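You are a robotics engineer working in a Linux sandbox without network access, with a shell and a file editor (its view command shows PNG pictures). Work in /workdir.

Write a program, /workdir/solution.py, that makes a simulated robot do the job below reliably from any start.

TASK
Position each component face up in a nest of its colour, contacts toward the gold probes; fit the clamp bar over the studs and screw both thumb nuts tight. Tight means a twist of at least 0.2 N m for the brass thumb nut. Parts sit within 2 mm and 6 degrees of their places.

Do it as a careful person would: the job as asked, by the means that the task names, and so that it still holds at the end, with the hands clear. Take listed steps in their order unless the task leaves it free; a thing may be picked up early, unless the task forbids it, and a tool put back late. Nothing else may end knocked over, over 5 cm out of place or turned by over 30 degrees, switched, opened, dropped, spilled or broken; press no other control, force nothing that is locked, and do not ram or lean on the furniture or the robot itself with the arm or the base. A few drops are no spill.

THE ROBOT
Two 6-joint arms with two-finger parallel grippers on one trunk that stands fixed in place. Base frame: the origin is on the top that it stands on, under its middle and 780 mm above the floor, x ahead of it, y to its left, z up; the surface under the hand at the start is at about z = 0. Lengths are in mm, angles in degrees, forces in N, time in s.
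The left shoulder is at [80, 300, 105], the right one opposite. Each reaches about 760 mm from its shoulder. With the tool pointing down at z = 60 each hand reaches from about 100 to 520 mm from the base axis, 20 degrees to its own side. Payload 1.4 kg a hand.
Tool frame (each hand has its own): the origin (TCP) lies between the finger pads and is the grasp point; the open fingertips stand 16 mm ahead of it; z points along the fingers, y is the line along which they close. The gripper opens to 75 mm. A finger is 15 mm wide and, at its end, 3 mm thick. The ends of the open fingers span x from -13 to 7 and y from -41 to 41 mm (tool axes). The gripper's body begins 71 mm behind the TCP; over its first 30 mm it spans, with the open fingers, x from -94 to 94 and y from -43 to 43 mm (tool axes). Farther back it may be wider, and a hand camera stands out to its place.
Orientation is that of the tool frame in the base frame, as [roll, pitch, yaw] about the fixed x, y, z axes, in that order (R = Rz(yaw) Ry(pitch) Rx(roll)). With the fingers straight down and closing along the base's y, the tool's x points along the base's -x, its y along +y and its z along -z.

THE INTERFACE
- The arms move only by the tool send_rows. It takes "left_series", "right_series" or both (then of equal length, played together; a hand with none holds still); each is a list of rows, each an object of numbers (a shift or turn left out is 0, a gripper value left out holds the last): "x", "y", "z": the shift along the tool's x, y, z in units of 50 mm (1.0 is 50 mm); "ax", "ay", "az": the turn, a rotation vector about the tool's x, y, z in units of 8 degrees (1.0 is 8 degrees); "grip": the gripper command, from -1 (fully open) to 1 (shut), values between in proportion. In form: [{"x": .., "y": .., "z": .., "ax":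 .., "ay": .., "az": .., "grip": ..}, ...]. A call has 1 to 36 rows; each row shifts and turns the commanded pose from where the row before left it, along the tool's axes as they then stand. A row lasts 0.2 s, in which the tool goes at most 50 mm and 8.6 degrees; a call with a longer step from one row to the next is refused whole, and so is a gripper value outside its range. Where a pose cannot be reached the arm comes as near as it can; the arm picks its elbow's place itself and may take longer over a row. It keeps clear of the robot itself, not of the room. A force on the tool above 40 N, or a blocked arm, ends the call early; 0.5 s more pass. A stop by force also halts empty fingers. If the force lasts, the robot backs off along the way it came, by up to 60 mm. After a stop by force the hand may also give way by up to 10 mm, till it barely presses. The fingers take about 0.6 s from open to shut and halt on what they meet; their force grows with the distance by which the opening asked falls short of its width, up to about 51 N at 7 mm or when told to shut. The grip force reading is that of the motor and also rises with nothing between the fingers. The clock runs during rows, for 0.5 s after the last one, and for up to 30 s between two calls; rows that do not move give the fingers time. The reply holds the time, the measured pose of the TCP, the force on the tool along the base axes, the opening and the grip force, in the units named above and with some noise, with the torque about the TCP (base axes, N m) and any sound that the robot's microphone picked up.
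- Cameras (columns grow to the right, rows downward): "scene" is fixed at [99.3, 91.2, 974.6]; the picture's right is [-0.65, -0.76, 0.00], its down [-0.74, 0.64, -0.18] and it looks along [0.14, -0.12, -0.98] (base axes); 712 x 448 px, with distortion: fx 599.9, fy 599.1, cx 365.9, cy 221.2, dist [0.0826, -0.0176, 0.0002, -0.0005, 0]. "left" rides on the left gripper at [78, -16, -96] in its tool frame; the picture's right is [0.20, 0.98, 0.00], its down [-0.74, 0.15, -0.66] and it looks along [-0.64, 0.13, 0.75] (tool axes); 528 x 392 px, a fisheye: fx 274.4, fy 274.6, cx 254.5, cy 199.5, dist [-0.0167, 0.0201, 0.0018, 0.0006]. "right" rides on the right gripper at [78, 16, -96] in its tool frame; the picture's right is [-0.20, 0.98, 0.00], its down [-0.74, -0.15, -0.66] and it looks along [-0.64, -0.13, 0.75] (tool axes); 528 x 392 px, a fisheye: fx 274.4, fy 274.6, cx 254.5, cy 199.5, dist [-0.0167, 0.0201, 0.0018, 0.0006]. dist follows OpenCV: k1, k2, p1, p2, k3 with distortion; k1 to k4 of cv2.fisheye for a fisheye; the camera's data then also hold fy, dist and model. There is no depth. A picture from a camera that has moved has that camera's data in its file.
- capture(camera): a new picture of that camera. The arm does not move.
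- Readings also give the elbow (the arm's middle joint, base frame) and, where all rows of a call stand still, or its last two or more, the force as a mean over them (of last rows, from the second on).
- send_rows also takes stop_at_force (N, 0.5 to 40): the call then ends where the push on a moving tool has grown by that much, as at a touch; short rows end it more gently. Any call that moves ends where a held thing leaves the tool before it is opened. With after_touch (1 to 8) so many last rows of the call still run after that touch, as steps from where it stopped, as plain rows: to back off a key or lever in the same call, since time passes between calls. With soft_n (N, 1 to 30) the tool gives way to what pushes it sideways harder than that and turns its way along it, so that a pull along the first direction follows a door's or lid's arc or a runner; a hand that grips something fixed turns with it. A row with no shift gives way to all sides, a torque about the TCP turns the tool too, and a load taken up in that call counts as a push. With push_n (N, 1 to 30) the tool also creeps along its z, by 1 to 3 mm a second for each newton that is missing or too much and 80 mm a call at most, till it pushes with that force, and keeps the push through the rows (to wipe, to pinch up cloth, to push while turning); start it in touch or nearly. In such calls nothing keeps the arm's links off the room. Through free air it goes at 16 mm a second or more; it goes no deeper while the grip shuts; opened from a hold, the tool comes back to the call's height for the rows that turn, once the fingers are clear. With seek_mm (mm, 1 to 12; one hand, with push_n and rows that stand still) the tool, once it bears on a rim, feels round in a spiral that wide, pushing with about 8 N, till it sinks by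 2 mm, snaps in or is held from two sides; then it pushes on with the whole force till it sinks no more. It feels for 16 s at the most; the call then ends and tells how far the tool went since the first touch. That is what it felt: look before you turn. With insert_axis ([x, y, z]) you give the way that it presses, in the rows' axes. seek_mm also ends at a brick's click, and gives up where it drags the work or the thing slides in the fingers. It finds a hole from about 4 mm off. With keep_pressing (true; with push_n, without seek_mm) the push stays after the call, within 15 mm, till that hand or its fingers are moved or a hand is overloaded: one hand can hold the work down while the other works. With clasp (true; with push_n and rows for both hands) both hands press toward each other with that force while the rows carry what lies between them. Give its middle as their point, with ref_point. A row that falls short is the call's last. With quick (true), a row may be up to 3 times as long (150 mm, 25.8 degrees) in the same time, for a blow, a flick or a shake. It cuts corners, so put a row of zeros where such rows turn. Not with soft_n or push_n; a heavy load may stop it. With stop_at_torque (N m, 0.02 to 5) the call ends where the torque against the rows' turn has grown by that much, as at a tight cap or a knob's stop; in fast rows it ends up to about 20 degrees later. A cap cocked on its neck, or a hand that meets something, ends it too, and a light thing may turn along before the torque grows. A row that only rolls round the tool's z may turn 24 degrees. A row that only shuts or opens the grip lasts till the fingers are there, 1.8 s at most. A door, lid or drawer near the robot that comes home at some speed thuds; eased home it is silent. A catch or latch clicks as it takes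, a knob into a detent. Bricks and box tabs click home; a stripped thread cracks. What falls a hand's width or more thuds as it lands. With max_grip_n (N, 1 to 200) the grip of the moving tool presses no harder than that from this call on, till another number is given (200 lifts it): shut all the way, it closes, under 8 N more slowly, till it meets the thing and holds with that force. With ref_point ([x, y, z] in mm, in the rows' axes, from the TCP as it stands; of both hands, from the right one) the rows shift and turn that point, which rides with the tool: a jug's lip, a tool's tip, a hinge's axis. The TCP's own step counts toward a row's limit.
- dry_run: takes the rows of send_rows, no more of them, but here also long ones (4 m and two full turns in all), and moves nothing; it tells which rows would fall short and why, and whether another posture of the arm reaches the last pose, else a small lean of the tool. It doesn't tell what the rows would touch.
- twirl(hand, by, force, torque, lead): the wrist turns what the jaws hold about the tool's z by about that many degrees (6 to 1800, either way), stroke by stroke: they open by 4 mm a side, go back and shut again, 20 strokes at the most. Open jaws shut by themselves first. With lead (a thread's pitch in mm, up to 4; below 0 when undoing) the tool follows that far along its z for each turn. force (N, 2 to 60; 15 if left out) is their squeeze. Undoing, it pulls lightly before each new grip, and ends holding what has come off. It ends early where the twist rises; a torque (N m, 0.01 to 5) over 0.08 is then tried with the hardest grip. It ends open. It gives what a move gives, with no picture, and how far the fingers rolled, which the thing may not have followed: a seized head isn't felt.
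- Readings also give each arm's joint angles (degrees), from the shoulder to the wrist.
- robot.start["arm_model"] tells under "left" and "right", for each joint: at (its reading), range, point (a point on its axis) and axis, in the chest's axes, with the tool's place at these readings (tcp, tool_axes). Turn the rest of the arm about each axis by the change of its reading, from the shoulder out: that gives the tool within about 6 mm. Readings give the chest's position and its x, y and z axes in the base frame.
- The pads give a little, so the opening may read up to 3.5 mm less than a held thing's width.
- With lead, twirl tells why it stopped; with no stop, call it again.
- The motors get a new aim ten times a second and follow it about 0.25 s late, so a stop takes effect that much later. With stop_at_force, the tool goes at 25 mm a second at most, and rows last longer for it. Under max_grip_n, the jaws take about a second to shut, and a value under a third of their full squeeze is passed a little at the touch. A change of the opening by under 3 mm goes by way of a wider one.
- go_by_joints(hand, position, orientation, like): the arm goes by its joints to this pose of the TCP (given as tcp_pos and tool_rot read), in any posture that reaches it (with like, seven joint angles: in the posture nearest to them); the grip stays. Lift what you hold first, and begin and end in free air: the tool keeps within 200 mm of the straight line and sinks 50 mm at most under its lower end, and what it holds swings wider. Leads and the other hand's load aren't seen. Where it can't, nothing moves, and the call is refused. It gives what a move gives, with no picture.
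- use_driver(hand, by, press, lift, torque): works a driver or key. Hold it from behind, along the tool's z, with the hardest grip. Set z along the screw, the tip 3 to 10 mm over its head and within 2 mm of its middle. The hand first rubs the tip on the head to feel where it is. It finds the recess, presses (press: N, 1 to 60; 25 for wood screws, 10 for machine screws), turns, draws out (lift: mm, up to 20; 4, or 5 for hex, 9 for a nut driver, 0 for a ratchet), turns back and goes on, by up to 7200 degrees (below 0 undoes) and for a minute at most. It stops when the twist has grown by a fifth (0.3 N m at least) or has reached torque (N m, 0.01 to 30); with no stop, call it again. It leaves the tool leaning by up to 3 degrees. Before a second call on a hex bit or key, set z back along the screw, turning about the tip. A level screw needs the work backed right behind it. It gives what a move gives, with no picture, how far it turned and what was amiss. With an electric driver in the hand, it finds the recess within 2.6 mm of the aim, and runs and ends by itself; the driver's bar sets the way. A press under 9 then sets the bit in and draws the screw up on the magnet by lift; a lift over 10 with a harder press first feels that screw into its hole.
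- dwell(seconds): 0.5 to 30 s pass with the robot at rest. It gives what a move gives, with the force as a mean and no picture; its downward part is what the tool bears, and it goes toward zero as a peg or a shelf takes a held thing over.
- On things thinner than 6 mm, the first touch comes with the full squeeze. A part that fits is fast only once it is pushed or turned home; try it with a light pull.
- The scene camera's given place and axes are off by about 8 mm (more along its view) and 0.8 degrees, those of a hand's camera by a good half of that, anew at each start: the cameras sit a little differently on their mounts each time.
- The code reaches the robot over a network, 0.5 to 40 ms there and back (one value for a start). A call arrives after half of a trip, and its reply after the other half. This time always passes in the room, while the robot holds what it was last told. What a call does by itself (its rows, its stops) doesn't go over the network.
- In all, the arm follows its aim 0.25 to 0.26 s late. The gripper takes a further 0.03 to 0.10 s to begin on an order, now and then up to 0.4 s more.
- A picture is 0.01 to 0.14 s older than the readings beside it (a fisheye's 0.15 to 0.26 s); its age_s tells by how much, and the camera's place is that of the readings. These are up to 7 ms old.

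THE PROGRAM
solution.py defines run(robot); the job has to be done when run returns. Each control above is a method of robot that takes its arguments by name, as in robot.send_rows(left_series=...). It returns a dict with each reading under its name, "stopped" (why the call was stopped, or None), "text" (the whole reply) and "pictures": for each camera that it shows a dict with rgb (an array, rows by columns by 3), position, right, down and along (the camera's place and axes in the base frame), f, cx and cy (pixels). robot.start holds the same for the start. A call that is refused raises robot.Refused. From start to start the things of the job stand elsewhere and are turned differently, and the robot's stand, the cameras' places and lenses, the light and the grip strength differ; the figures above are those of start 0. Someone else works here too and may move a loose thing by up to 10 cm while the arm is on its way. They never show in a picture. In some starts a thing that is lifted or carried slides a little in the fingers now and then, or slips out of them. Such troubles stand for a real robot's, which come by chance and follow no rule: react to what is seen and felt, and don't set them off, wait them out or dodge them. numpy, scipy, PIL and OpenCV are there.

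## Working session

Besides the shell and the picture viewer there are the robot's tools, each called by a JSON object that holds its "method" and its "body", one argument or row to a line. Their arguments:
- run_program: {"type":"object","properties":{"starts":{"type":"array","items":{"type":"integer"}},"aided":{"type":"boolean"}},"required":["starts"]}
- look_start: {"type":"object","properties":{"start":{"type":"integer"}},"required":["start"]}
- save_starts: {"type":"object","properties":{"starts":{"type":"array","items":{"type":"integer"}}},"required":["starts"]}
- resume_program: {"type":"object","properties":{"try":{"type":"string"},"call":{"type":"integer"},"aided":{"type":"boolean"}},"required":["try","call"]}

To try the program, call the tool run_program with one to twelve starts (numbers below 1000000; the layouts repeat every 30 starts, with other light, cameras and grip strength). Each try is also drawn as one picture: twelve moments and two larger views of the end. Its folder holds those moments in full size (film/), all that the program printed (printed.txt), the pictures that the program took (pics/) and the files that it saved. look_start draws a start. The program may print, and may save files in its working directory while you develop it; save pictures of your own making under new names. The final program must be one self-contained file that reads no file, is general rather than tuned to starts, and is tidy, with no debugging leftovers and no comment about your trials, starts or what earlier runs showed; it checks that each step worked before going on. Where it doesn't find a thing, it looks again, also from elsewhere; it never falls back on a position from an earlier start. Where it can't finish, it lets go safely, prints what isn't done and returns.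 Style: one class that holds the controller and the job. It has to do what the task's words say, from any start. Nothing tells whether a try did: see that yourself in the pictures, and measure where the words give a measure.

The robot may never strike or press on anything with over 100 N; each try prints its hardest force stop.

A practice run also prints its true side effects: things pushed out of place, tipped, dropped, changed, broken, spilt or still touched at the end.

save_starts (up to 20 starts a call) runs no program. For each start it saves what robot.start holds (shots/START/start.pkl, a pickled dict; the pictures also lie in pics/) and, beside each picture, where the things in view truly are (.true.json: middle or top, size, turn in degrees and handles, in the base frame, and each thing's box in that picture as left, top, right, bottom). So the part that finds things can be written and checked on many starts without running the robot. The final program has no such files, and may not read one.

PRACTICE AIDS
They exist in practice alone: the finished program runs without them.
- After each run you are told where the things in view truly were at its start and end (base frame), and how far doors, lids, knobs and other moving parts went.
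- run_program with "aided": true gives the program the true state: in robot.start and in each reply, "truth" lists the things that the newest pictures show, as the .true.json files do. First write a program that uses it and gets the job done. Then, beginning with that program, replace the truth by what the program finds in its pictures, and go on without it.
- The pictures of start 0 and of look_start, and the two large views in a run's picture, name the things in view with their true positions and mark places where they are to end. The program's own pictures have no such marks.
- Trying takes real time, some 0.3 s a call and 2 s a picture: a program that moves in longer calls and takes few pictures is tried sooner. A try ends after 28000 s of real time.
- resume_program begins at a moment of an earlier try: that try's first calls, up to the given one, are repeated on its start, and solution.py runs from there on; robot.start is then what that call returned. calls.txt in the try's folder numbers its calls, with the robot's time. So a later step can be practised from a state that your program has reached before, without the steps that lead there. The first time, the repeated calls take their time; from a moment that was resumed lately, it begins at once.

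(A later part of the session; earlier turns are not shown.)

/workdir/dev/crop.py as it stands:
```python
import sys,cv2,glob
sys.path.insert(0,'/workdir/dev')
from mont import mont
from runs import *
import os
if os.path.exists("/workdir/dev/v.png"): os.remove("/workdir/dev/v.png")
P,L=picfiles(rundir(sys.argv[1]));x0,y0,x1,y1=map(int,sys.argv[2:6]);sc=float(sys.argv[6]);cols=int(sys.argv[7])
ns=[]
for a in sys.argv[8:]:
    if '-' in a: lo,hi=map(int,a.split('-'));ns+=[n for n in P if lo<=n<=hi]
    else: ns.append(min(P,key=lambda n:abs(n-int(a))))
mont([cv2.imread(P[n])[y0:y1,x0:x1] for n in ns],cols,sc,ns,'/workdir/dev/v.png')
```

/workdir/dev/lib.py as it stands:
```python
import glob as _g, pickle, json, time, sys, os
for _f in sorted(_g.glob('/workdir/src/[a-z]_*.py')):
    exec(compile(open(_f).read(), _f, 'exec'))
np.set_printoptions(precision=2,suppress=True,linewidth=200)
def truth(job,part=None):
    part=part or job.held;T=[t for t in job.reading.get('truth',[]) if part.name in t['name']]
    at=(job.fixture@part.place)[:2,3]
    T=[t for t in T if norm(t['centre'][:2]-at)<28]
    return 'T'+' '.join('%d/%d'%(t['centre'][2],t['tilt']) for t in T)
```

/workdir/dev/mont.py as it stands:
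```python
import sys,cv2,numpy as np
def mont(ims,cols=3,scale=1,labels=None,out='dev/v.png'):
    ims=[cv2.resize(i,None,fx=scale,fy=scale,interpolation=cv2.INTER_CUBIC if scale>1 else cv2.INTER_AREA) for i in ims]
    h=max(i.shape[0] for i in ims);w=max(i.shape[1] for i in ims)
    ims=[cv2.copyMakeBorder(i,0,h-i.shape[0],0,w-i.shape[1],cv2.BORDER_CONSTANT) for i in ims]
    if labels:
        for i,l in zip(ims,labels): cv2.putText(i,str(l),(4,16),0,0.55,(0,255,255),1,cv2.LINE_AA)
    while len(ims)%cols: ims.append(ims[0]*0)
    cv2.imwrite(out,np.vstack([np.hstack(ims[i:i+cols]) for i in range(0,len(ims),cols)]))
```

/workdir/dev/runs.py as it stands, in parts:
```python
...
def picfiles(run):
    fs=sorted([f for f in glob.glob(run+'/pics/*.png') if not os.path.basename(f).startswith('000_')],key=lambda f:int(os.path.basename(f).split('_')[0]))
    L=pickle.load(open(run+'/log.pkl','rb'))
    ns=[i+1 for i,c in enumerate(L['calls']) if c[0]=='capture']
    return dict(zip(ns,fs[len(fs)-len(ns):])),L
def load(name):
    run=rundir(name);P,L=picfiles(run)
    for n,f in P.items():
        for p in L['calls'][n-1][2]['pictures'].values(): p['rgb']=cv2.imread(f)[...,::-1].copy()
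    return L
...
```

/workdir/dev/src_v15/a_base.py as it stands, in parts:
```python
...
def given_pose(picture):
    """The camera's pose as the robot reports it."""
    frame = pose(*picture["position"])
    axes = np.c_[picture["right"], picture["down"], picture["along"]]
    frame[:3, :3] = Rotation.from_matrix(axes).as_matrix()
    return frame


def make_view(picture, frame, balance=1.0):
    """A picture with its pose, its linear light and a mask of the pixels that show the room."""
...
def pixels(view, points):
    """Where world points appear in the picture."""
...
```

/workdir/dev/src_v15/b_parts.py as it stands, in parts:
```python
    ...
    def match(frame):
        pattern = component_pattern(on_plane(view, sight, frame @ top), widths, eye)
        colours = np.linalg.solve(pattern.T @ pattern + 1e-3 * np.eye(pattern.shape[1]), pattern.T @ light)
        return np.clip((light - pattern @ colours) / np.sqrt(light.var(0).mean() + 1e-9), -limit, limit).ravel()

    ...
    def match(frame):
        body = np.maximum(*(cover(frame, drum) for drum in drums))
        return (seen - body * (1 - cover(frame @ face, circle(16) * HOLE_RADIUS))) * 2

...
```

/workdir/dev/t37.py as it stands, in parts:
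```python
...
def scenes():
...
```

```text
truly, parts that move: pressure knob turns from 0 (shut) to 280 (open) degrees: 200 at the start, 200 to 200 on the way, 200 at the end; first near bristle tuft turns from 0 (shut) to 50 (open) degrees: 0 at the start, 0 to 0 on the way, 0 at the end; first near bristle tips slides from 0 (shut) to 28 (open) mm: -0 at the start, -0 to -0 on the way, -0 at the end; first left bristle tuft turns from 0 (shut) to 50 (open) degrees: 0 at the start, 0 to 0 on the way, 0 at the end; parts scale tare button slides from 0 (shut) to 2 (open) mm: -0 at the start, -0 to -0 on the way, -0 at the end; second near bristle tuft turns from 0 (shut) to 50 (open) degrees: -0 at the start, -0 to -0 on the way, -0 at the end; second near bristle tips slides from 0 (shut) to 28 (open) mm: -0 at the start, -0 to -0 on the way, -0 at the end; first left bristle tips slides from 0 (shut) to 28 (open) mm: -0 at the start, -0 to -0 on the way, -0 at the end
seating a blue component: it is no longer where it was seen
seating a yellow component: the hand did not get to it
tightening a thumb nut: it is no longer where it was seen
tightening a thumb nut: it is not in the fingers
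Done.

start 93: the program ran to its end; ended at 1009 s after 648 calls; force stops 0; side effects: ct bar is still touched; picture: runs/053_start93/film.png
truly, at the start (base frame, mm): test fixture middle [220.0, 100.0, 28.0], turned 0.0 degrees; red component middle [162.0, 288.0, 7.0], turned -66.0 degrees; blue component middle [197.0, 468.0, 3.0], turned -108.0 degrees; yellow component middle [200.0, 359.0, 7.0], turned -122.0 degrees; blue component middle [240.0, 273.0, 7.0], turned 49.0 degrees; yellow component middle [288.0, 263.0, 7.0], turned 106.0 degrees; red component middle [245.0, 316.0, 7.0], turned -84.0 degrees; clamp bar middle [340.0, 348.0, 9.0], turned -90.0 degrees; brass thumb nut middle [216.0, 189.0, 9.0], turned -174.0 degrees; brass thumb nut middle [348.0, 209.0, 9.0], turned -35.0 degrees; air hose middle [389.0, -333.0, 82.0]; finished component middle [394.0, -306.0, 27.0], turned -91.0 degrees; finished component middle [351.0, -307.0, 27.0], turned -90.0 degrees; finished component middle [351.0, -274.0, 27.0], turned -91.0 degrees; finished component middle [394.0, -240.0, 27.0], turned -88.0 degrees; raw component middle [418.0, 237.0, 7.0], turned -83.0 degrees
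truly, at the end (base frame, mm): test fixture middle [220.0, 100.0, 28.0], turned 0.0 degrees; red component middle [178.0, 78.0, 29.0], turned -180.0 degrees; blue component middle [178.0, 123.0, 29.0], turned 0.0 degrees; yellow component middle [262.0, 78.0, 29.0], turned -180.0 degrees; blue component middle [220.0, 78.0, 29.0], turned 180.0 degrees; yellow component middle [220.0, 123.0, 29.0], turned 0.0 degrees; red component middle [262.0, 123.0, 29.0], turned 0.0 degrees; clamp bar middle [124.0, 493.0, 106.0], turned -106.0 degrees; brass thumb nut middle [216.0, 189.0, 9.0], turned -174.0 degrees; brass thumb nut middle [348.0, 209.0, 9.0], turned -35.0 degrees; hex key middle [175.0, -440.0, 3.0], turned -75.0 degrees; pliers middle [167.0, -631.0, 8.0], turned -86.0 degrees; good bin middle [310.0, 510.0, 30.0], turned -88.0 degrees; parts mat middle [250.0, 348.0, 2.0], turned -90.0 degrees; pressure knob middle [300.0, -630.0, 112.0], turned to 200.0 degrees (shut 0.0, open 280.0); reject bin middle [310.0, 640.0, 30.0], turned -90.0 degrees
truly, parts that move: first near bristle tuft turns from 0 (shut) to 50 (open) degrees: 0 at the start, -3.1 to 0 on the way, -0 at the end; first near bristle tips slides from 0 (shut) to 28 (open) mm: -0 at the start, -0 to -0 on the way, -0 at the end; first left bristle tuft turns from 0 (shut) to 50 (open) degrees: 0 at the start, -50 to 0.1 on the way, -0 at the end; pressure knob turns from 0 (shut) to 280 (open) degrees: 200 at the start, 200 to 200 on the way, 200 at the end; parts scale tare button slides from 0 (shut) to 2 (open) mm: -0 at the start, -0 to -0 on the way, -0 at the end; second near bristle tuft turns from 0 (shut) to 50 (open) degrees: -0 at the start, -0.4 to -0 on the way, 0 at the end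; second near bristle tips slides from 0 (shut) to 28 (open) mm: -0 at the start, -0 to -0 on the way, -0 at the end; first left bristle tips slides from 0 (shut) to 28 (open) mm: -0 at the start, -0 to 13.8 on the way, -0 at the end
seating a red component: there is no room to put it down
seating a red component: the hand did not get to it
seating a red component: the hand did not get to it
seating a red component: there is no room to put it down
seating a red component: the hand did not get to it
fitting the clamp bar: there is no room to put it down
fitting the clamp bar: there is no room to put it down
fitting the clamp bar: there is no room to put it down
fitting the clamp bar: there is no room to put it down
fitting the clamp bar: there is no room to put it down
fitting the clamp bar: there is no room to put it down
fitting the clamp bar: there is no room to put it down
fitting the clamp bar: there is no room to put it down
clearing the hands: there is no room to put it down
clearing the hands: there is no room to put it down
clearing the hands: there is no room to put it down
clearing the hands: there is no room to put it down
clearing the hands: there is no room to put it down
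clearing the hands: there is no room to put it down
clearing the hands: there is no room to put it down
clearing the hands: there is no room to put it down
Not done: fitting the clamp bar, tightening a thumb nut, tightening a thumb nut.

start 95: the program ran to its end; ended at 1056 s after 856 calls; force stops 0; side effects: none; picture: runs/053_start95/film.png
truly, at the start (base frame, mm): test fixture middle [278.0, 140.0, 28.0], turned 96.0 degrees; red component middle [274.0, 287.0, 7.0], turned 166.0 degrees; blue component middle [243.0, 405.0, 7.0], turned 142.0 degrees; yellow component middle [210.0, 346.0, 7.0], turned 73.0 degrees; blue component middle [390.0, 218.0, 3.0], turned -38.0 degrees; yellow component middle [238.0, 489.0, 3.0], turned -131.0 degrees; red component middle [380.0, 152.0, 3.0], turned -81.0 degrees; clamp bar middle [390.0, 348.0, 9.0], turned -90.0 degrees; brass thumb nut middle [335.0, 427.0, 13.0], turned 2.0 degrees; brass thumb nut middle [327.0, 314.0, 13.0], turned -90.0 degrees; air hose middle [439.0, -333.0, 82.0]; finished component middle [401.0, -307.0, 27.0], turned -90.0 degrees; finished component middle [401.0, -274.0, 27.0], turned -91.0 degrees; finished component middle [444.0, -306.0, 27.0], turned -91.0 degrees; finished component middle [358.0, -241.0, 27.0], turned -88.0 degrees; finished component middle [444.0, -240.0, 27.0], turned -88.0 degrees
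truly, at the end (base frame, mm): test fixture middle [278.0, 140.0, 28.0], turned 96.0 degrees; red component middle [305.0, 100.0, 29.0], turned -85.0 degrees; blue component middle [259.0, 96.0, 29.0], turned 95.0 degrees; yellow component middle [256.0, 138.0, 29.0], turned 96.0 degrees; blue component middle [301.0, 142.0, 29.0], turned -84.0 degrees; yellow component middle [296.0, 184.0, 29.0], turned -85.0 degrees; red component middle [252.0, 180.0, 29.0], turned 96.0 degrees; clamp bar middle [279.0, 140.0, 38.0], turned 96.0 degrees; brass thumb nut middle [285.0, 64.0, 51.0], turned 127.0 degrees; brass thumb nut middle [271.0, 216.0, 51.0], turned -91.0 degrees; hex key middle [225.0, -440.0, 3.0], turned -75.0 degrees; pliers middle [217.0, -631.0, 8.0], turned -86.0 degrees; parts mat middle [300.0, 348.0, 2.0], turned -90.0 degrees; good bin middle [360.0, 510.0, 30.0], turned -88.0 degrees; pressure knob middle [350.0, -630.0, 112.0], turned to 200.0 degrees (shut 0.0, open 280.0); finished component middle [315.0, -241.0, 10.0], turned -89.0 degrees
truly, parts that move: pressure knob turns from 0 (shut) to 280 (open) degrees: 200 at the start, 200 to 200 on the way, 200 at the end; first near bristle tuft turns from 0 (shut) to 50 (open) degrees: 0 at the start, 0 to 0 on the way, 0 at the end; first left bristle tuft turns from 0 (shut) to 50 (open) degrees: 0 at the start, 0 to 0 on the way, 0 at the end; first near bristle tips slides from 0 (shut) to 28 (open) mm: -0 at the start, -0 to -0 on the way, -0 at the end; pressure needle turns from 0 (shut) to 270 (open) degrees: 135 at the start, 135 to 135 on the way, 135 at the end; second near bristle tuft turns from 0 (shut) to 50 (open) degrees: -0 at the start, -0 to -0 on the way, -0 at the end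; second near bristle tips slides from 0 (shut) to 28 (open) mm: -0 at the start, -0 to -0 on the way, -0 at the end; parts scale tare button slides from 0 (shut) to 2 (open) mm: -0 at the start, -0 to -0 on the way, -0 at the end
Done.

start 96: the program ran to its end; ended at 1136 s after 1003 calls; force stops 0; side effects: none; picture: runs/053_start96/film.png
truly, at the start (base frame, mm): test fixture middle [223.0, 34.0, 28.0], turned 23.0 degrees; red component middle [223.0, 159.0, 7.0], turned 107.0 degrees; blue component middle [225.0, 291.0, 7.0], turned 6.0 degrees; yellow component middle [242.0, 345.0, 7.0], turned -102.0 degrees; blue component middle [271.0, 169.0, 7.0], turned 28.0 degrees; yellow component middle [221.0, 394.0, 3.0], turned 85.0 degrees; red component middle [219.0, 204.0, 7.0], turned 91.0 degrees; clamp bar middle [390.0, 248.0, 9.0], turned -90.0 degrees; brass thumb nut middle [318.0, 322.0, 13.0], turned 176.0 degrees; brass thumb nut middle [341.0, 145.0, 11.0], turned 97.0 degrees; finished component middle [401.0, -308.0, 27.0], turned -89.0 degrees; finished component middle [401.0, -275.0, 27.0], turned -90.0 degrees; finished component middle [358.0, -275.0, 27.0], turned -89.0 degrees; finished component middle [444.0, -307.0, 27.0], turned -89.0 degrees; finished component middle [444.0, -274.0, 27.0], turned -90.0 degrees; finished component middle [358.0, -341.0, 27.0], turned -88.0 degrees
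truly, at the end (base frame, mm): test fixture middle [223.0, 34.0, 28.0], turned 23.0 degrees; red component middle [253.0, 71.0, 29.0], turned 23.0 degrees; blue component middle [176.0, 38.0, 29.0], turned 23.0 degrees; yellow component middle [270.0, 30.0, 29.0], turned -157.0 degrees; blue component middle [232.0, 13.0, 29.0], turned -157.0 degrees; yellow component middle [214.0, 55.0, 29.0], turned 23.0 degrees; red component middle [193.0, -3.0, 29.0], turned -157.0 degrees; clamp bar middle [223.0, 33.0, 38.0], turned 23.0 degrees; brass thumb nut middle [153.0, 4.0, 51.0], turned -105.0 degrees; brass thumb nut middle [293.0, 64.0, 51.0], turned -112.0 degrees; hex key middle [225.0, -540.0, 3.0], turned -75.0 degrees; reject bin middle [360.0, 540.0, 30.0], turned -90.0 degrees; pliers middle [217.0, -731.0, 8.0], turned -86.0 degrees; finished component middle [315.0, -341.0, 10.0], turned -89.0 degrees; good bin middle [361.0, 408.0, 30.0], turned -87.0 degrees; upper front blister tray middle [337.0, -341.0, 26.0], turned -90.0 degrees
truly, parts that move: first near bristle tuft turns from 0 (shut) to 50 (open) degrees: 0 at the start, 0 to 0 on the way, 0 at the end; first near bristle tips slides from 0 (shut) to 28 (open) mm: -0 at the start, -0 to -0 on the way, -0 at the end; first left bristle tuft turns from 0 (shut) to 50 (open) degrees: 0 at the start, 0 to 0 on the way, 0 at the end; second near bristle tuft turns from 0 (shut) to 50 (open) degrees: -0 at the start, -0 to -0 on the way, -0 at the end; parts scale tare button slides from 0 (shut) to 2 (open) mm: -0 at the start, -0 to -0 on the way, -0 at the end; first left bristle tips slides from 0 (shut) to 28 (open) mm: -0 at the start, -0 to -0 on the way, -0 at the end
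seating a red component: it is no longer where it was seen
tightening a thumb nut: it is not in the fingers
tightening a thumb nut: it is not in the fingers
Done.

start 97: the program ran to its end; ended at 1193 s after 968 calls; force stops 0; side effects: none; picture: runs/053_start97/film.png
truly, at the start (base frame, mm): test fixture middle [228.0, -89.0, 28.0], turned 126.0 degrees; red component middle [207.0, 50.0, 7.0], turned -148.0 degrees; blue component middle [187.0, 221.0, 7.0], turned -54.0 degrees; yellow component middle [170.0, 276.0, 3.0], turned -33.0 degrees; blue component middle [284.0, 76.0, 7.0], turned -63.0 degrees; yellow component middle [293.0, 196.0, 7.0], turned -14.0 degrees; red component middle [220.0, 148.0, 7.0], turned 122.0 degrees; clamp bar middle [340.0, 148.0, 9.0], turned -90.0 degrees; brass thumb nut middle [435.0, 102.0, 9.0], turned 167.0 degrees; brass thumb nut middle [289.0, 143.0, 13.0], turned -24.0 degrees; finished component middle [308.0, -375.0, 27.0], turned -89.0 degrees; second near bristle tuft middle [414.0, -238.0, 115.0], turned to -0.0 degrees (shut 0.0, open 50.0); second near bristle tips middle [414.0, -238.0, 147.0], slid to -0.0 (shut 0.0, open 28.0); finished component middle [351.0, -375.0, 27.0], turned -90.0 degrees; parts scale tare button middle [464.0, 345.0, 19.0], slid to -0.0 (shut 0.0, open 2.0); good bin middle [310.0, 310.0, 30.0], turned -88.0 degrees
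truly, at the end (base frame, mm): test fixture middle [228.0, -89.0, 28.0], turned 126.0 degrees; red component middle [271.0, -110.0, 29.0], turned -54.0 degrees; blue component middle [246.0, -76.0, 29.0], turned -54.0 degrees; yellow component middle [221.0, -42.0, 29.0], turned -54.0 degrees; blue component middle [235.0, -136.0, 29.0], turned 126.0 degrees; yellow component middle [210.0, -102.0, 29.0], turned 126.0 degrees; red component middle [185.0, -69.0, 29.0], turned 126.0 degrees; clamp bar middle [227.0, -89.0, 38.0], turned -54.0 degrees; brass thumb nut middle [273.0, -150.0, 51.0], turned 9.0 degrees; brass thumb nut middle [183.0, -28.0, 51.0], turned -85.0 degrees; finished component middle [265.0, -441.0, 10.0], turned -89.0 degrees; upper front blister tray middle [287.0, -441.0, 26.0], turned -90.0 degrees; blister tray middle [287.0, -441.0, 9.0], turned -90.0 degrees; reject bin middle [310.0, 440.0, 30.0], turned -90.0 degrees; finished component middle [308.0, -441.0, 27.0], turned -88.0 degrees; hex key middle [175.0, -640.0, 3.0], turned -75.0 degrees
truly, parts that move: second near bristle tuft turns from 0 (shut) to 50 (open) degrees: -0 at the start, -0 to -0 on the way, -0 at the end; second near bristle tips slides from 0 (shut) to 28 (open) mm: -0 at the start, -0 to -0 on the way, -0 at the end; parts scale tare button slides from 0 (shut) to 2 (open) mm: -0 at the start, -0 to -0 on the way, -0 at the end; first near bristle tuft turns from 0 (shut) to 50 (open) degrees: 0 at the start, 0 to 0 on the way, 0 at the end; first near bristle tips slides from 0 (shut) to 28 (open) mm: -0 at the start, -0 to -0 on the way, -0 at the end; first left bristle tuft turns from 0 (shut) to 50 (open) degrees: 0 at the start, 0 to 0 on the way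, 0 at the end; first left bristle tips slides from 0 (shut) to 28 (open) mm: -0 at the start, -0 to -0 on the way, -0 at the end; gauge button slides from 0 (shut) to 4 (open) mm: -0 at the start, -0 to -0 on the way, -0 at the end
seating a yellow component: it is no longer where it was seen
Done.

start 98: the program ran to its end; ended at 1093 s after 816 calls; force stops 0; side effects: none; picture: runs/053_start98/film.png
truly, at the start (base frame, mm): test fixture middle [183.0, -65.0, 28.0], turned 146.0 degrees; red component middle [172.0, 129.0, 7.0], turned -143.0 degrees; blue component middle [222.0, 100.0, 7.0], turned 109.0 degrees; yellow component middle [170.0, 188.0, 7.0], turned 43.0 degrees; blue component middle [333.0, -29.0, 3.0], turned -12.0 degrees; yellow component middle [281.0, 69.0, 7.0], turned -179.0 degrees; red component middle [174.0, 85.0, 7.0], turned -100.0 degrees; clamp bar middle [340.0, 148.0, 9.0], turned -90.0 degrees; brass thumb nut middle [269.0, 220.0, 13.0], turned 39.0 degrees; brass thumb nut middle [271.0, 139.0, 13.0], turned 101.0 degrees; second near bristle tuft middle [414.0, -238.0, 115.0], turned to -0.0 degrees (shut 0.0, open 50.0); parts scale tare button middle [464.0, 345.0, 19.0], slid to -0.0 (shut 0.0, open 2.0); second near bristle tips middle [414.0, -238.0, 147.0], slid to -0.0 (shut 0.0, open 28.0); finished component middle [308.0, -375.0, 27.0], turned -89.0 degrees; good bin middle [310.0, 310.0, 30.0], turned -88.0 degrees; finished component middle [351.0, -375.0, 27.0], turned -90.0 degrees
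truly, at the end (base frame, mm): test fixture middle [183.0, -65.0, 28.0], turned 146.0 degrees; red component middle [136.0, -60.0, 29.0], turned 145.0 degrees; blue component middle [195.0, -47.0, 29.0], turned -34.0 degrees; yellow component middle [161.0, -23.0, 29.0], turned -34.0 degrees; blue component middle [205.0, -107.0, 29.0], turned 145.0 degrees; yellow component middle [171.0, -84.0, 29.0], turned 145.0 degrees; red component middle [230.0, -70.0, 29.0], turned -35.0 degrees; clamp bar middle [184.0, -65.0, 38.0], turned -34.0 degrees; brass thumb nut middle [246.0, -108.0, 51.0], turned 155.0 degrees; brass thumb nut middle [120.0, -22.0, 51.0], turned 157.0 degrees; finished component middle [265.0, -441.0, 10.0], turned -89.0 degrees; upper front blister tray middle [287.0, -441.0, 26.0], turned -90.0 degrees; blister tray middle [287.0, -441.0, 9.0], turned -90.0 degrees; finished component middle [308.0, -441.0, 27.0], turned -88.0 degrees; hex key middle [175.0, -640.0, 3.0], turned -75.0 degrees; finished component middle [308.0, -375.0, 27.0], turned -89.0 degrees
truly, parts that move: second near bristle tuft turns from 0 (shut) to 50 (open) degrees: -0 at the start, -0 to -0 on the way, -0 at the end; parts scale tare button slides from 0 (shut) to 2 (open) mm: -0 at the start, -0 to -0 on the way, -0 at the end; second near bristle tips slides from 0 (shut) to 28 (open) mm: -0 at the start, -0 to -0 on the way, -0 at the end; first near bristle tuft turns from 0 (shut) to 50 (open) degrees: 0 at the start, 0 to 0 on the way, 0 at the end; first near bristle tips slides from 0 (shut) to 28 (open) mm: -0 at the start, -0 to -0 on the way, -0 at the end; first left bristle tuft turns from 0 (shut) to 50 (open) degrees: 0 at the start, 0 to 0 on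 the way, -0 at the end; first left bristle tips slides from 0 (shut) to 28 (open) mm: -0 at the start, -0 to -0 on the way, -0 at the end
Done.
```

```bash
cd /workdir && grep -n "FIT\|TROUBLE" runs/053_start93/out.txt | cut -c1-110 | head -40; W=330 dev/lg 053_start93 555 600 "cand\|check\|fixture"; python3 dev/crop.py 053_start93 0 0 712 448 1.3 2 5 570 590
```

```text
4:[5 9] FIT red component
50:[79 92] FIT blue component
85:[130 150] FIT blue component
148:[234 278] FIT yellow component
183:[286 333] FIT yellow component
236:[367 432] FIT red component
252:[391 459] TROUBLE seating a red component there is no room to put it down
260:[405 491] FIT red component
270:[417 505] TROUBLE seating a red component the hand did not get to it
274:[422 515] FIT red component
284:[439 533] TROUBLE seating a red component the hand did not get to it
288:[444 543] FIT red component
304:[467 569] TROUBLE seating a red component there is no room to put it down
312:[480 614] FIT red component
322:[494 630] TROUBLE seating a red component the hand did not get to it
326:[499 640] FIT red component
402:[592 754] FIT clamp bar
418:[613 780] TROUBLE fitting the clamp bar there is no room to put it down
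423:[620 817] TROUBLE fitting the clamp bar there is no room to put it down
427:[622 817] TROUBLE fitting the clamp bar there is no room to put it down
431:[624 817] TROUBLE fitting the clamp bar there is no room to put it down
435:[626 817] TROUBLE fitting the clamp bar there is no room to put it down
439:[628 817] TROUBLE fitting the clamp bar there is no room to put it down
443:[630 817] TROUBLE fitting the clamp bar there is no room to put it down
447:[632 817] TROUBLE fitting the clamp bar there is no room to put it down
451:[634 817] TROUBLE clearing the hands there is no room to put it down
455:[636 817] TROUBLE clearing the hands there is no room to put it down
459:[638 817] TROUBLE clearing the hands there is no room to put it down
463:[640 817] TROUBLE clearing the hands there is no room to put it down
467:[642 817] TROUBLE clearing the hands there is no room to put it down
471:[644 817] TROUBLE clearing the hands there is no room to put it down
475:[646 817] TROUBLE clearing the hands there is no room to put it down
479:[648 817] TROUBLE clearing the hands there is no room to put it down
[556 712]    in hand [ 1.88 -0.14 -4.24  0.6   1.35 -0.54] 0.7 0.935 23.0
[556 712]    wide 0.84 0.84
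[556 712]   AIM 0
[560 718]    in hand [-1.66 -0.49 -2.34  0.27 -1.37 -0.33] 0.939 0.939 23.0
[560 718]     felt [4.57 1.15 5.45] [1.1, -1.4, 7.5] T32/2
[560 718]     held [2.4  0.19 3.46]
[563 721]    in hand [-1.16 -0.06 -1.75  0.43  0.14  0.14] 0.942 0.942 23.0
[563 721]    wide 0.82 0.82
[566 723]    in hand [-1.11 -0.14 -1.71  0.44  0.23  0.16] 0.94 0.94 23.0
[566 723]    wide 0.78 0.81
[571 728]    in hand [-0.05 -0.12 -0.06  0.11 -0.86 -0.27] 0.945 0.945 23.0
[571 728]    wide 0.83 0.82
[571 728]     at [0.31 0.32 0.71] [1.3, -1.9, 5.9] T29/1
[578 736]   touch [ 0.21 -2.14] 6.21 1 [0.2, -1.1, 4.8] T29/0
[582 740] CHECKPOINT s582
[589 748]    wide 0.84 0.85
[589 748] CHECKPOINT s589
[592 754] scene [216.13 108.86   0.     0.     0.    -3.54]
[592 754] bins [(array([226., 471.]), array([381., 579.])), (array([229., 604.]), array([383., 704.]))]
[592 754] CHECKPOINT s592
[592 754] FIT clamp bar
[592 754]   scene guesses [([336.0, 358.0], 1.0)]
[596 759]   lookout [335.52 357.58   1.99] left
[597 759]   plan []
[597 759]   plan [('l', 0, 0, 0, 0, 0, 33, 0.76, (28, 0.98), 20, -68), ('l', 180, 0, 0, 0, 0, 29, 0.82, (30, 0.78), 20, -77), ('l', 0, -15, 0, 0, 0, 28, 0.64, (50, 1.0), None, -80), ('l', 0, -23, 0, 0, 0, 22, 0.77, (61, 1.0), None, -103)]
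[597 759]   plan [('l', 0, -12, 0, 0, 13, 30, 0.36, (45, 0.99), None, -45), ('l', 0, 0, 0, 0, 13, 33, 0.41, (27, 0.98), None, -48), ('l', 180, 0, 0, 0, -13, 29, 0.46, (30, 0.79), None, -56), ('l', 180, -12, 0, 0, -13, 19, 0.44, (10, 0.79), None, -56)]
[598 759]   chosen ('l', 0, -12, 0, 0, 13, 30, 0.36, (45, 0.99), None, -45)
[599 759]    SYNC [-3.17 -1.88  1.4  -0.23 -0.06  0.29]
```

View /workdir/dev/v.png

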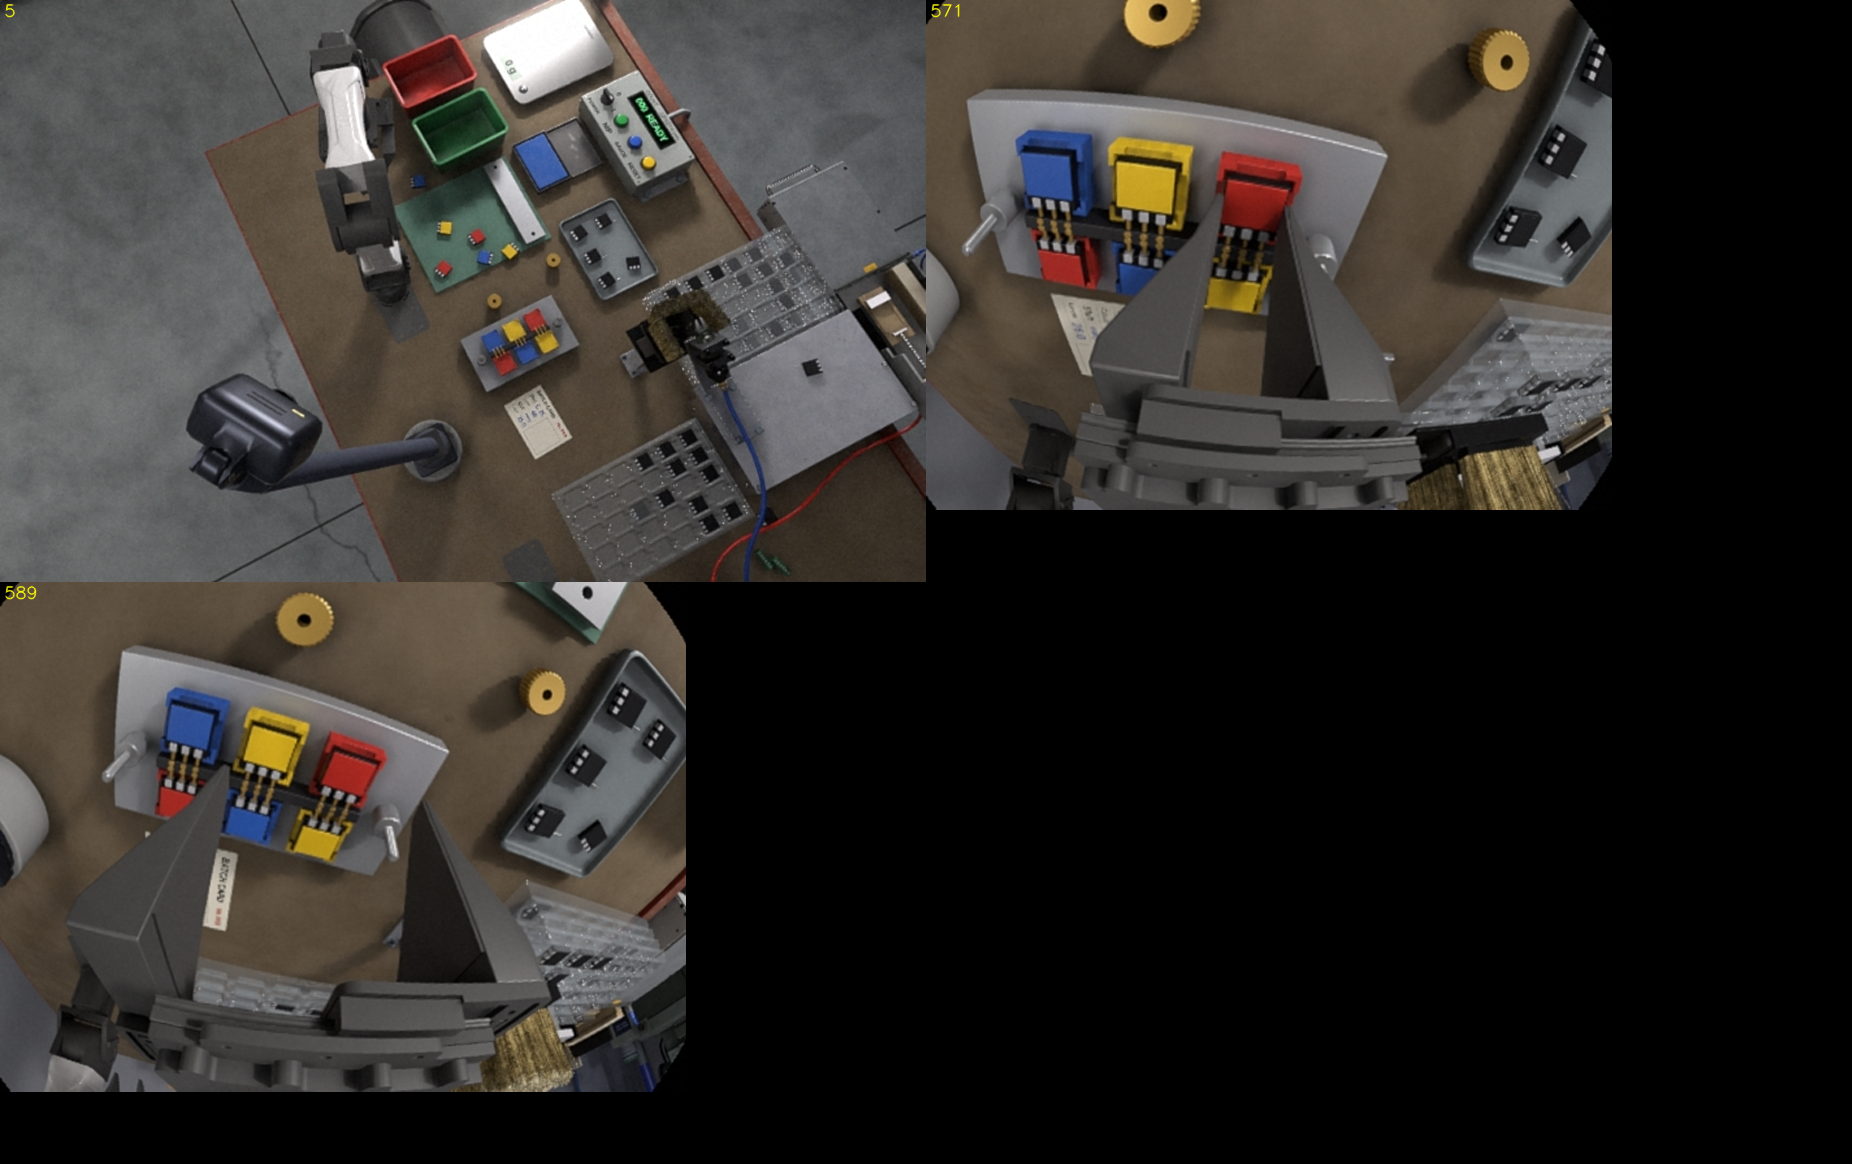

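```bash
cd /workdir && W=300 dev/lg 053_start93 367 550 "cand\|check\|fixture\|SYNC\|bins\|plan \[\]"; python3 dev/crop.py 053_start93 0 0 712 448 0.9 3 405 415 436 480 492 499
```

```text
[367 432] CHECKPOINT s367
[367 432] FIT red component
[367 432]   scene guesses [([234.0, 324.0], 0.8), ([693.0, 179.0], 0.92), ([699.0, 239.0], 0.95), ([698.0, 280.0], 0.92)]
[374 446]   lookout [234.27 323.8    2.07] left
[375 446]   plan [('l', 0, -15, 0, 0, 0, 29, 0.11, (85, 0.66), None, -1), ('l', 0, 0, 0, 0, 0, 33, 0.14, (83, 0.72), None, -1), ('l', 90, 0, 0, 0, 0, 31, 0.23, (38, 0.68), None, -14), ('l', 270, 0, 0, 0, 0, 31, 0.25, (42, 0.57), None, -18)]
[376 446]    dry short: row 2, 5, 6, 7 (row 2: the arm would meet the robot's body; short by 16.0 mm and 0.0 degrees; another posture of the arm reaches the last pose)
[377 446]   chosen ('l', 0, 0, 0, 0, 0, 33, 0.14, (83, 0.72), None, -1)
[381 449]   pick 1 [237.89 324.44   0.75   0.47  -0.73   6.79] 0.97
[384 452]   pick 1 [236.64 323.91   1.98   1.28  -0.34   7.39] 0.97
[387 454]   pick 1 [236.93 323.48   1.77   0.67  -0.25   7.28] 0.96
[388 455]    settle [ 0.15  0.15  0.47 -0.04 -0.03  0.1 ]
[389 457]   width 23.2 22.9
[391 459] TROUBLE seating a red component there is no room to put it down
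[393 465]   spot [ 355.   60.    0.   -0.   -0. -150.]
[396 475]   blocked 0.0
[397 477]   lower [-1.37  1.94 12.92] [-0.2, 0.2, 1.2]
[398 479]   lower [-1.58  2.65 10.25] [-2.5, 2.7, 7.2]
[405 491] scene [215.75 106.11   0.     0.     0.     2.19]
[405 491] FIT red component
[410 498]   lookout [353.43  62.72  10.25] left
[411 498]   plan [('l', 180, 0, 0, 0, 0, 26, 0.12, (23, 0.67), 20, 26), ('l', 0, 0, 0, 0, 0, 21, 0.05, (10, 0.28), None, 12), ('l', 0, -15, 0, 0, 0, 12, 0.07, (17, 0.43), None, 4), ('l', 0, 15, 0, 0, 0, 27, 0.08, (5, 0.23), None, 3)]
[412 498]   chosen ('l', 180, 0, 0, 0, 0, 26, 0.12, (23, 0.67), 20, 26)
[416 504]   pick 2 [ 355.92   69.19   -2.43    1.51   -0.78 -148.87] 0.98
[417 505] TROUBLE seating a red component the hand did not get to it
[422 515] scene [215.99 105.03   0.     0.     0.     0.45]
[422 515] FIT red component
[426 521]   lookout [355.1   68.52  -0.23] left
[427 521]   plan [('l', 0, 0, 0, 0, 0, 21, 0.05, (10, 0.28), None, 13), ('l', 0, 15, 0, 0, 0, 27, 0.04, (6, 0.23), None, 9), ('l', 0, -15, 0, 0, 0, 12, 0.07, (17, 0.41), None, 4), ('l', 180, -15, 0, 0, 0, 33, 0.09, (15, 0.54), None, 2)]
[428 521]   chosen ('l', 0, 0, 0, 0, 0, 21, 0.05, (10, 0.28), None, 13)
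[432 527]   pick 1 [ 351.91   65.1    -1.28   -1.68    1.09 -149.59] 0.98
[435 530]   pick 1 [ 351.81   65.54   -1.5    -2.36    0.08 -149.16] 0.98
[438 532]   pick 1 [ 351.31   64.79   -2.35   -2.3    -0.12 -148.75] 0.96
[439 533] TROUBLE seating a red component the hand did not get to it
[444 543] scene [216.26 104.9    0.     0.     0.     0.45]
[444 543] FIT red component
[448 550]   lookout [352.29  65.7   -0.15] left
[449 550]   plan [('l', 0, 15, 0, 0, 0, 28, 0.06, (5, 0.23), None, 5), ('l', 0, -15, 0, 0, 0, 12, 0.07, (17, 0.41), None, 4), ('l', 180, -15, 0, 0, 0, 32, 0.08, (14, 0.51), None, 3), ('l', 180, -23, 0, 0, 0, 35, 0.08, (14, 0.44), None, 0)]
[450 550]   chosen ('l', 0, 15, 0, 0, 0, 28, 0.06, (5, 0.23), None, 5)
[454 556]   pick 1 [ 351.75   64.58   -0.61   -1.57    0.98 -149.65] 0.98
[457 559]   pick 1 [ 350.7    63.98   -0.9    -2.42    0.17 -149.32] 0.97
[460 561]   pick 1 [ 351.49   65.11   -0.73   -1.54    0.45 -149.22] 0.97
[461 562]    settle [-1.09 -0.94  0.24  0.11 -0.09 -0.11]
[462 563]    settle [-0.73 -1.09  0.96  0.19 -0.1  -0.02]
[463 564]    settle [-0.6  -1.12  1.    0.19 -0.1  -0.02]
[465 566]   width 23.4 23.3
[467 569] TROUBLE seating a red component there is no room to put it down
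[468 569]   spot [ 310.  -15.    0.   -0.   -0. -120.]
[471 599]   blocked 0.0
[472 601]   lower [-0.39  0.44 13.9 ] [-0.5, 0.5, 0.1]
[473 602]   lower [0.15 0.05 2.61] [-1.0, 1.5, 2.0]
[480 614] scene [215.75 106.11   0.     0.     0.     2.19]
[480 614] FIT red component
[484 620]   lookout [310.21 -15.01   2.61] left
[485 620]   plan [('l', 180, 0, 0, 0, 0, 6, 0.09, (25, 0.26), 20, 26), ('l', 0, 0, 0, 0, 0, 22, 0.04, (41, 0.09), None, 14), ('l', 0, 15, 0, 0, 0, 11, 0.03, (53, 0.07), None, 10), ('r', 270, 0, 0, 0, 0, 27, 0.03, (27, 0.13), None, 8)]
[486 620]   chosen ('l', 180, 0, 0, 0, 0, 6, 0.09, (25, 0.26), 20, 26)
[490 626]   pick 1 [ 312.44  -14.06   -1.88    2.11   -0.46 -120.13] 0.97
[493 629]   pick 1 [ 311.66  -13.65   -2.18    1.49    0.07 -119.85] 0.97
[494 630] TROUBLE seating a red component the hand did not get to it
[499 640] scene [215.73 106.18   0.     0.     0.     2.1 ]
[499 640] FIT red component
[503 647]   lookout [311.26 -14.73   0.02] left
[504 647]   plan [('l', 0, 0, 0, 0, 0, 22, 0.03, (42, 0.1), None, 15), ('l', 0, 15, 0, 0, 0, 11, 0.02, (52, 0.08), None, 12), ('l', 0, -15, 0, 0, 0, 29, 0.05, (35, 0.22), None, 8), ('r', 270, 0, 0, 0, 0, 27, 0.03, (27, 0.14), None, 8)]
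[505 647]   chosen ('l', 0, 0, 0, 0, 0, 22, 0.03, (42, 0.1), None, 15)
[509 652]   pick 1 [ 309.72  -16.85    0.09   -2.82   -0.79 -120.2 ] 0.97
[512 655]   pick 1 [ 309.83  -16.83   -0.07   -2.45   -1.22 -119.77] 0.96
[515 657]   pick 1 [ 309.42  -16.97   -0.18   -2.84   -0.49 -119.72] 0.94
[516 658]    settle [-0.47  0.44  1.19  0.12 -0.05  0.19]
[517 659]    settle [-0.05  0.56  1.07  0.04  0.16 -0.01]
[518 660]    settle [-0.14  0.38  1.07  0.04  0.16 -0.01]
[520 663]   width 23.4 22.0
[524 665]   spot [265. -75.   0.   0.   0. 180.]
[528 679]   blocked 0.0
[529 681]   lower [-0.4   0.33 13.43] [0.2, 0.1, 1.2]
[530 683]   lower [0.33 0.52 2.48] [-0.8, -1.4, 3.1]
[537 692]   lookout [265.31 -74.48   2.48] left
[538 692]   plan [('l', 180, 0, 0, 0, 0, 17, 0.04, (81, 0.19), 20, 39), ('l', 0, 0, 0, 0, 0, 10, 0.01, (82, 0.09), None, 16), ('l', 90, 0, 0, 0, 0, 14, 0.05, (67, 0.36), None, 12), ('l', 180, -15, 0, 0, 0, 29, 0.02, (81, 0.15), None, 12)]
[539 692]   chosen ('l', 180, 0, 0, 0, 0, 17, 0.04, (81, 0.19), 20, 39)
[543 697]   pick 1 [266.84 -74.98   3.34   1.04   1.18 179.22] 0.96
[546 700]   pick 1 [265.79 -74.25   1.33   1.44   1.03 179.58] 0.97
[549 702]   pick 1 [266.7  -74.12  -0.17   0.34   1.5  179.34] 0.94
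[550 703]    settle [ 1.08  0.61 -0.41  0.01  0.01 -0.14]
```

View /workdir/dev/v.png

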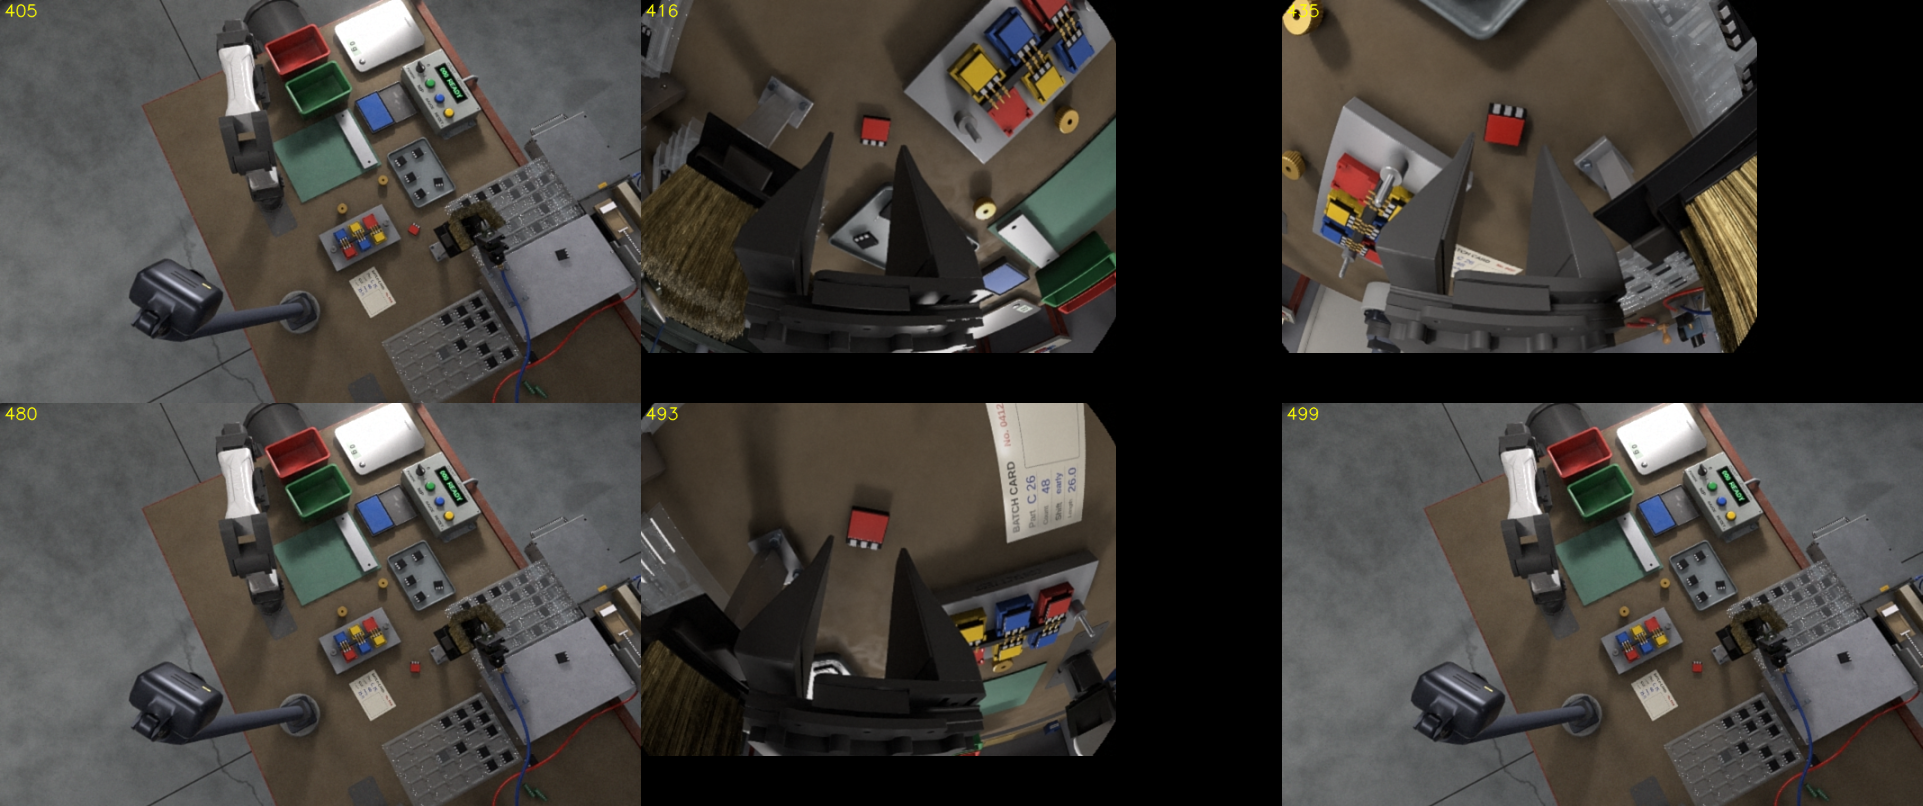

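```bash
cd /workdir && cat > dev/t_ev.py <<'EOF'
import glob,re,os,sys
for f in sorted(sum((glob.glob('/workdir/runs/%s*/out.txt'%p) for p in sys.argv[1:]),[])):
    last=spot=ch=None;out=[]
    for l in open(f):
        m=re.match(r'\[(\d+) \d+\]\s+(.*)',l)
        if not m: continue
        t=m[2]
        if t.startswith('pick'): last='pick@'+','.join(str(round(float(x))) for x in t[t.index('[')+1:t.index(']')].split()[:2])
        if t.startswith('in hand'): last='fit'
        if t.startswith('TROUBLE') and not ('no longer' in t or 'not in the fingers' in t): out.append('%s:%s|%s'%(m[1],last,' '.join(t.split()[3:4]+t.split()[-5:])))
    if out: print(os.path.basename(os.path.dirname(f)),'; '.join(out[:7]))
EOF
python3 dev/t_ev.py 03[5-9] 04[0-7] 052 053; ls -d runs/03[5-9]* runs/04[0-7]* runs/05[23]* | wc -l; ls shots | tr '\n' ' '
```

```text
036_start34 58:fit|red it does not lie flat; 119:fit|red it does not lie flat
037_start33 560:fit|red not go into its place; 921:pick@339,221|thumb did not get to it
037_start37 147:fit|blue it does not lie flat; 503:pick@162,283|yellow did not get to it; 715:pick@335,152|clamp did not get to it; 741:pick@332,151|clamp room to put it down
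038_start40 154:pick@164,347|red did not get to it
039_start94 437:fit|red the way of the hand
041_start21 264:pick@176,292|yellow did not get to it; 309:pick@177,292|yellow did not get to it; 362:pick@177,293|yellow did not get to it; 434:pick@177,292|yellow did not get to it; 510:pick@175,292|yellow did not get to it; 586:pick@176,292|yellow the way of the hand; 657:pick@177,293|yellow did not get to it
041_start23 496:pick@353,166|clamp room to put it down
046_start44 427:pick@379,405|clamp room to put it down
046_start47 554:fit|red not go into its place
046_start49 347:fit|yellow not go into its place; 571:pick@396,299|clamp room to put it down
046_start51 632:pick@332,127|clamp room to put it down; 933:pick@271,105|thumb did not get to it
046_start54 520:fit|yellow component it was not found; 584:fit|yellow component it was not found; 646:fit|yellow component it was not found; 710:fit|yellow component it was not found; 773:fit|yellow component it was not found; 836:fit|yellow component it was not found; 946:pick@150,84|yellow component it was not found
047_start60 499:fit|clamp not go into its place; 510:fit|clamp room to put it down; 522:fit|clamp room to put it down; 535:fit|clamp room to put it down; 577:fit|clamp has shifted in the fingers
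047_start63 337:pick@163,296|red room to put it down
047_start67 720:pick@271,159|thumb did not get to it
047_start72 138:fit|red not go into its place
052_start71 253:fit|yellow not go into its place
052_start76 447:pick@395,238|clamp room to put it down; 454:pick@395,238|clamp room to put it down
052_start81 614:pick@349,137|clamp room to put it down; 621:pick@349,137|clamp room to put it down
053_start81 168:fit|red not go into its place; 435:pick@187,282|yellow did not get to it; 857:fit|red the way of the hand
053_start91 55:fit|red has shifted in the fingers; 93:fit|red has shifted in the fingers
053_start92 380:pick@372,74|yellow did not get to it
053_start93 391:pick@237,323|red room to put it down; 417:pick@356,69|red did not get to it; 439:pick@351,65|red did not get to it; 467:pick@351,65|red room to put it down; 494:pick@312,-14|red did not get to it; 613:pick@331,357|clamp room to put it down; 620:pick@331,357|clamp room to put it down
77
0 1 10 11 12 13 14 15 16 17 18 19 2 3 4 5 6 7 8 9 
```

```bash
cd /workdir && python3 - <<'EOF'
import json,glob
for s in (3,):
    seen={}
    for f in glob.glob(f'shots/{s}/pics/*.true.json'):
        d=json.load(open(f))
        for t in (d if isinstance(d,list) else d.get('things',d)):
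            if 'component' in t['name']: continue
            seen[t['name']]={k:v for k,v in t.items() if k in('centre','middle','top','size','turn')}
    for k,v in seen.items(): print(k,v)
EOF
cd dev; cat > t_br0.py <<'EOF'
from lib import *
import runs,glob,os
from mont import mont
S=[]
for r in sorted(glob.glob('/workdir/runs/04[1-7]*/cp_cal.pkl')+glob.glob('/workdir/runs/05[23]*/cp_cal.pkl')+glob.glob('/workdir/runs/03[5-9]*/cp_cal.pkl')):
    run=os.path.dirname(r)
    if not os.path.exists(run+'/log.pkl'): continue
    P,L=runs.picfiles(run)
    for n,f in P.items():
        if 'scene' in f:
            p=L['calls'][n-1][2]['pictures']['scene'];p['rgb']=cv2.imread(f)[...,::-1].copy()
            S.append(dict(name=os.path.basename(run),n=n,pic=p,truth=L['calls'][n-1][2].get('truth'),start={k:v for k,v in L['start'].items() if k!='pictures'}));break
pickle.dump(S,open('/tmp/scenes.pkl','wb'));print(len(S))
ims=[];lab=[]
for s in S[::4]:
    v=make_view(s['pic'],given_pose(s['pic']));T=[t for t in s['truth'] if t['name']=='first near bristle tuft']
    if not T: print(s['name'],'no');continue
    c=pixels(v,np.array(T[0]['centre'],float)).astype(int);im=cv2.copyMakeBorder(s['pic']['rgb'][...,::-1],100,100,100,100,0)
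    ims.append(im[c[1]+20:c[1]+180,c[0]+20:c[0]+180]);lab.append(s['name'][9:])
mont(ims,7,1.7,lab,'/workdir/dev/v.png')
EOF
python3 t_br0.py
```

```text
test fixture {'centre': [220.0, 100.0, 28.0], 'size': [184.0, 104.0, 57.0]}
clamp bar {'centre': [340.0, 348.0, 9.0], 'size': [176.0, 40.0, 10.0]}
brass thumb nut {'centre': [348.0, 209.0, 9.0], 'size': [26.0, 26.0, 17.0]}
air hose {'centre': [389.0, -333.0, 82.0]}
67
037_start33 no
038_start30 no
038_start40 no
039_start35 no
041_start20 no
044_start40 no
046_start46 no
046_start53 no
047_start60 no
047_start65 no
047_start69 no
052_start71 no
052_start76 no
052_start81 no
053_start80 no
053_start91 no
053_start96 noTraceback (most recent call last):
  File "/workdir/dev/t_br0.py", line 20, in <module>
    mont(ims,7,1.7,lab,'/workdir/dev/v.png')
    ~~~~^^^^^^^^^^^^^^^^^^^^^^^^^^^^^^^^^^^^
  File "/workdir/dev/mont.py", line 4, in mont
    h=max(i.shape[0] for i in ims);w=max(i.shape[1] for i in ims)
ValueError: max() iterable argument is empty
```

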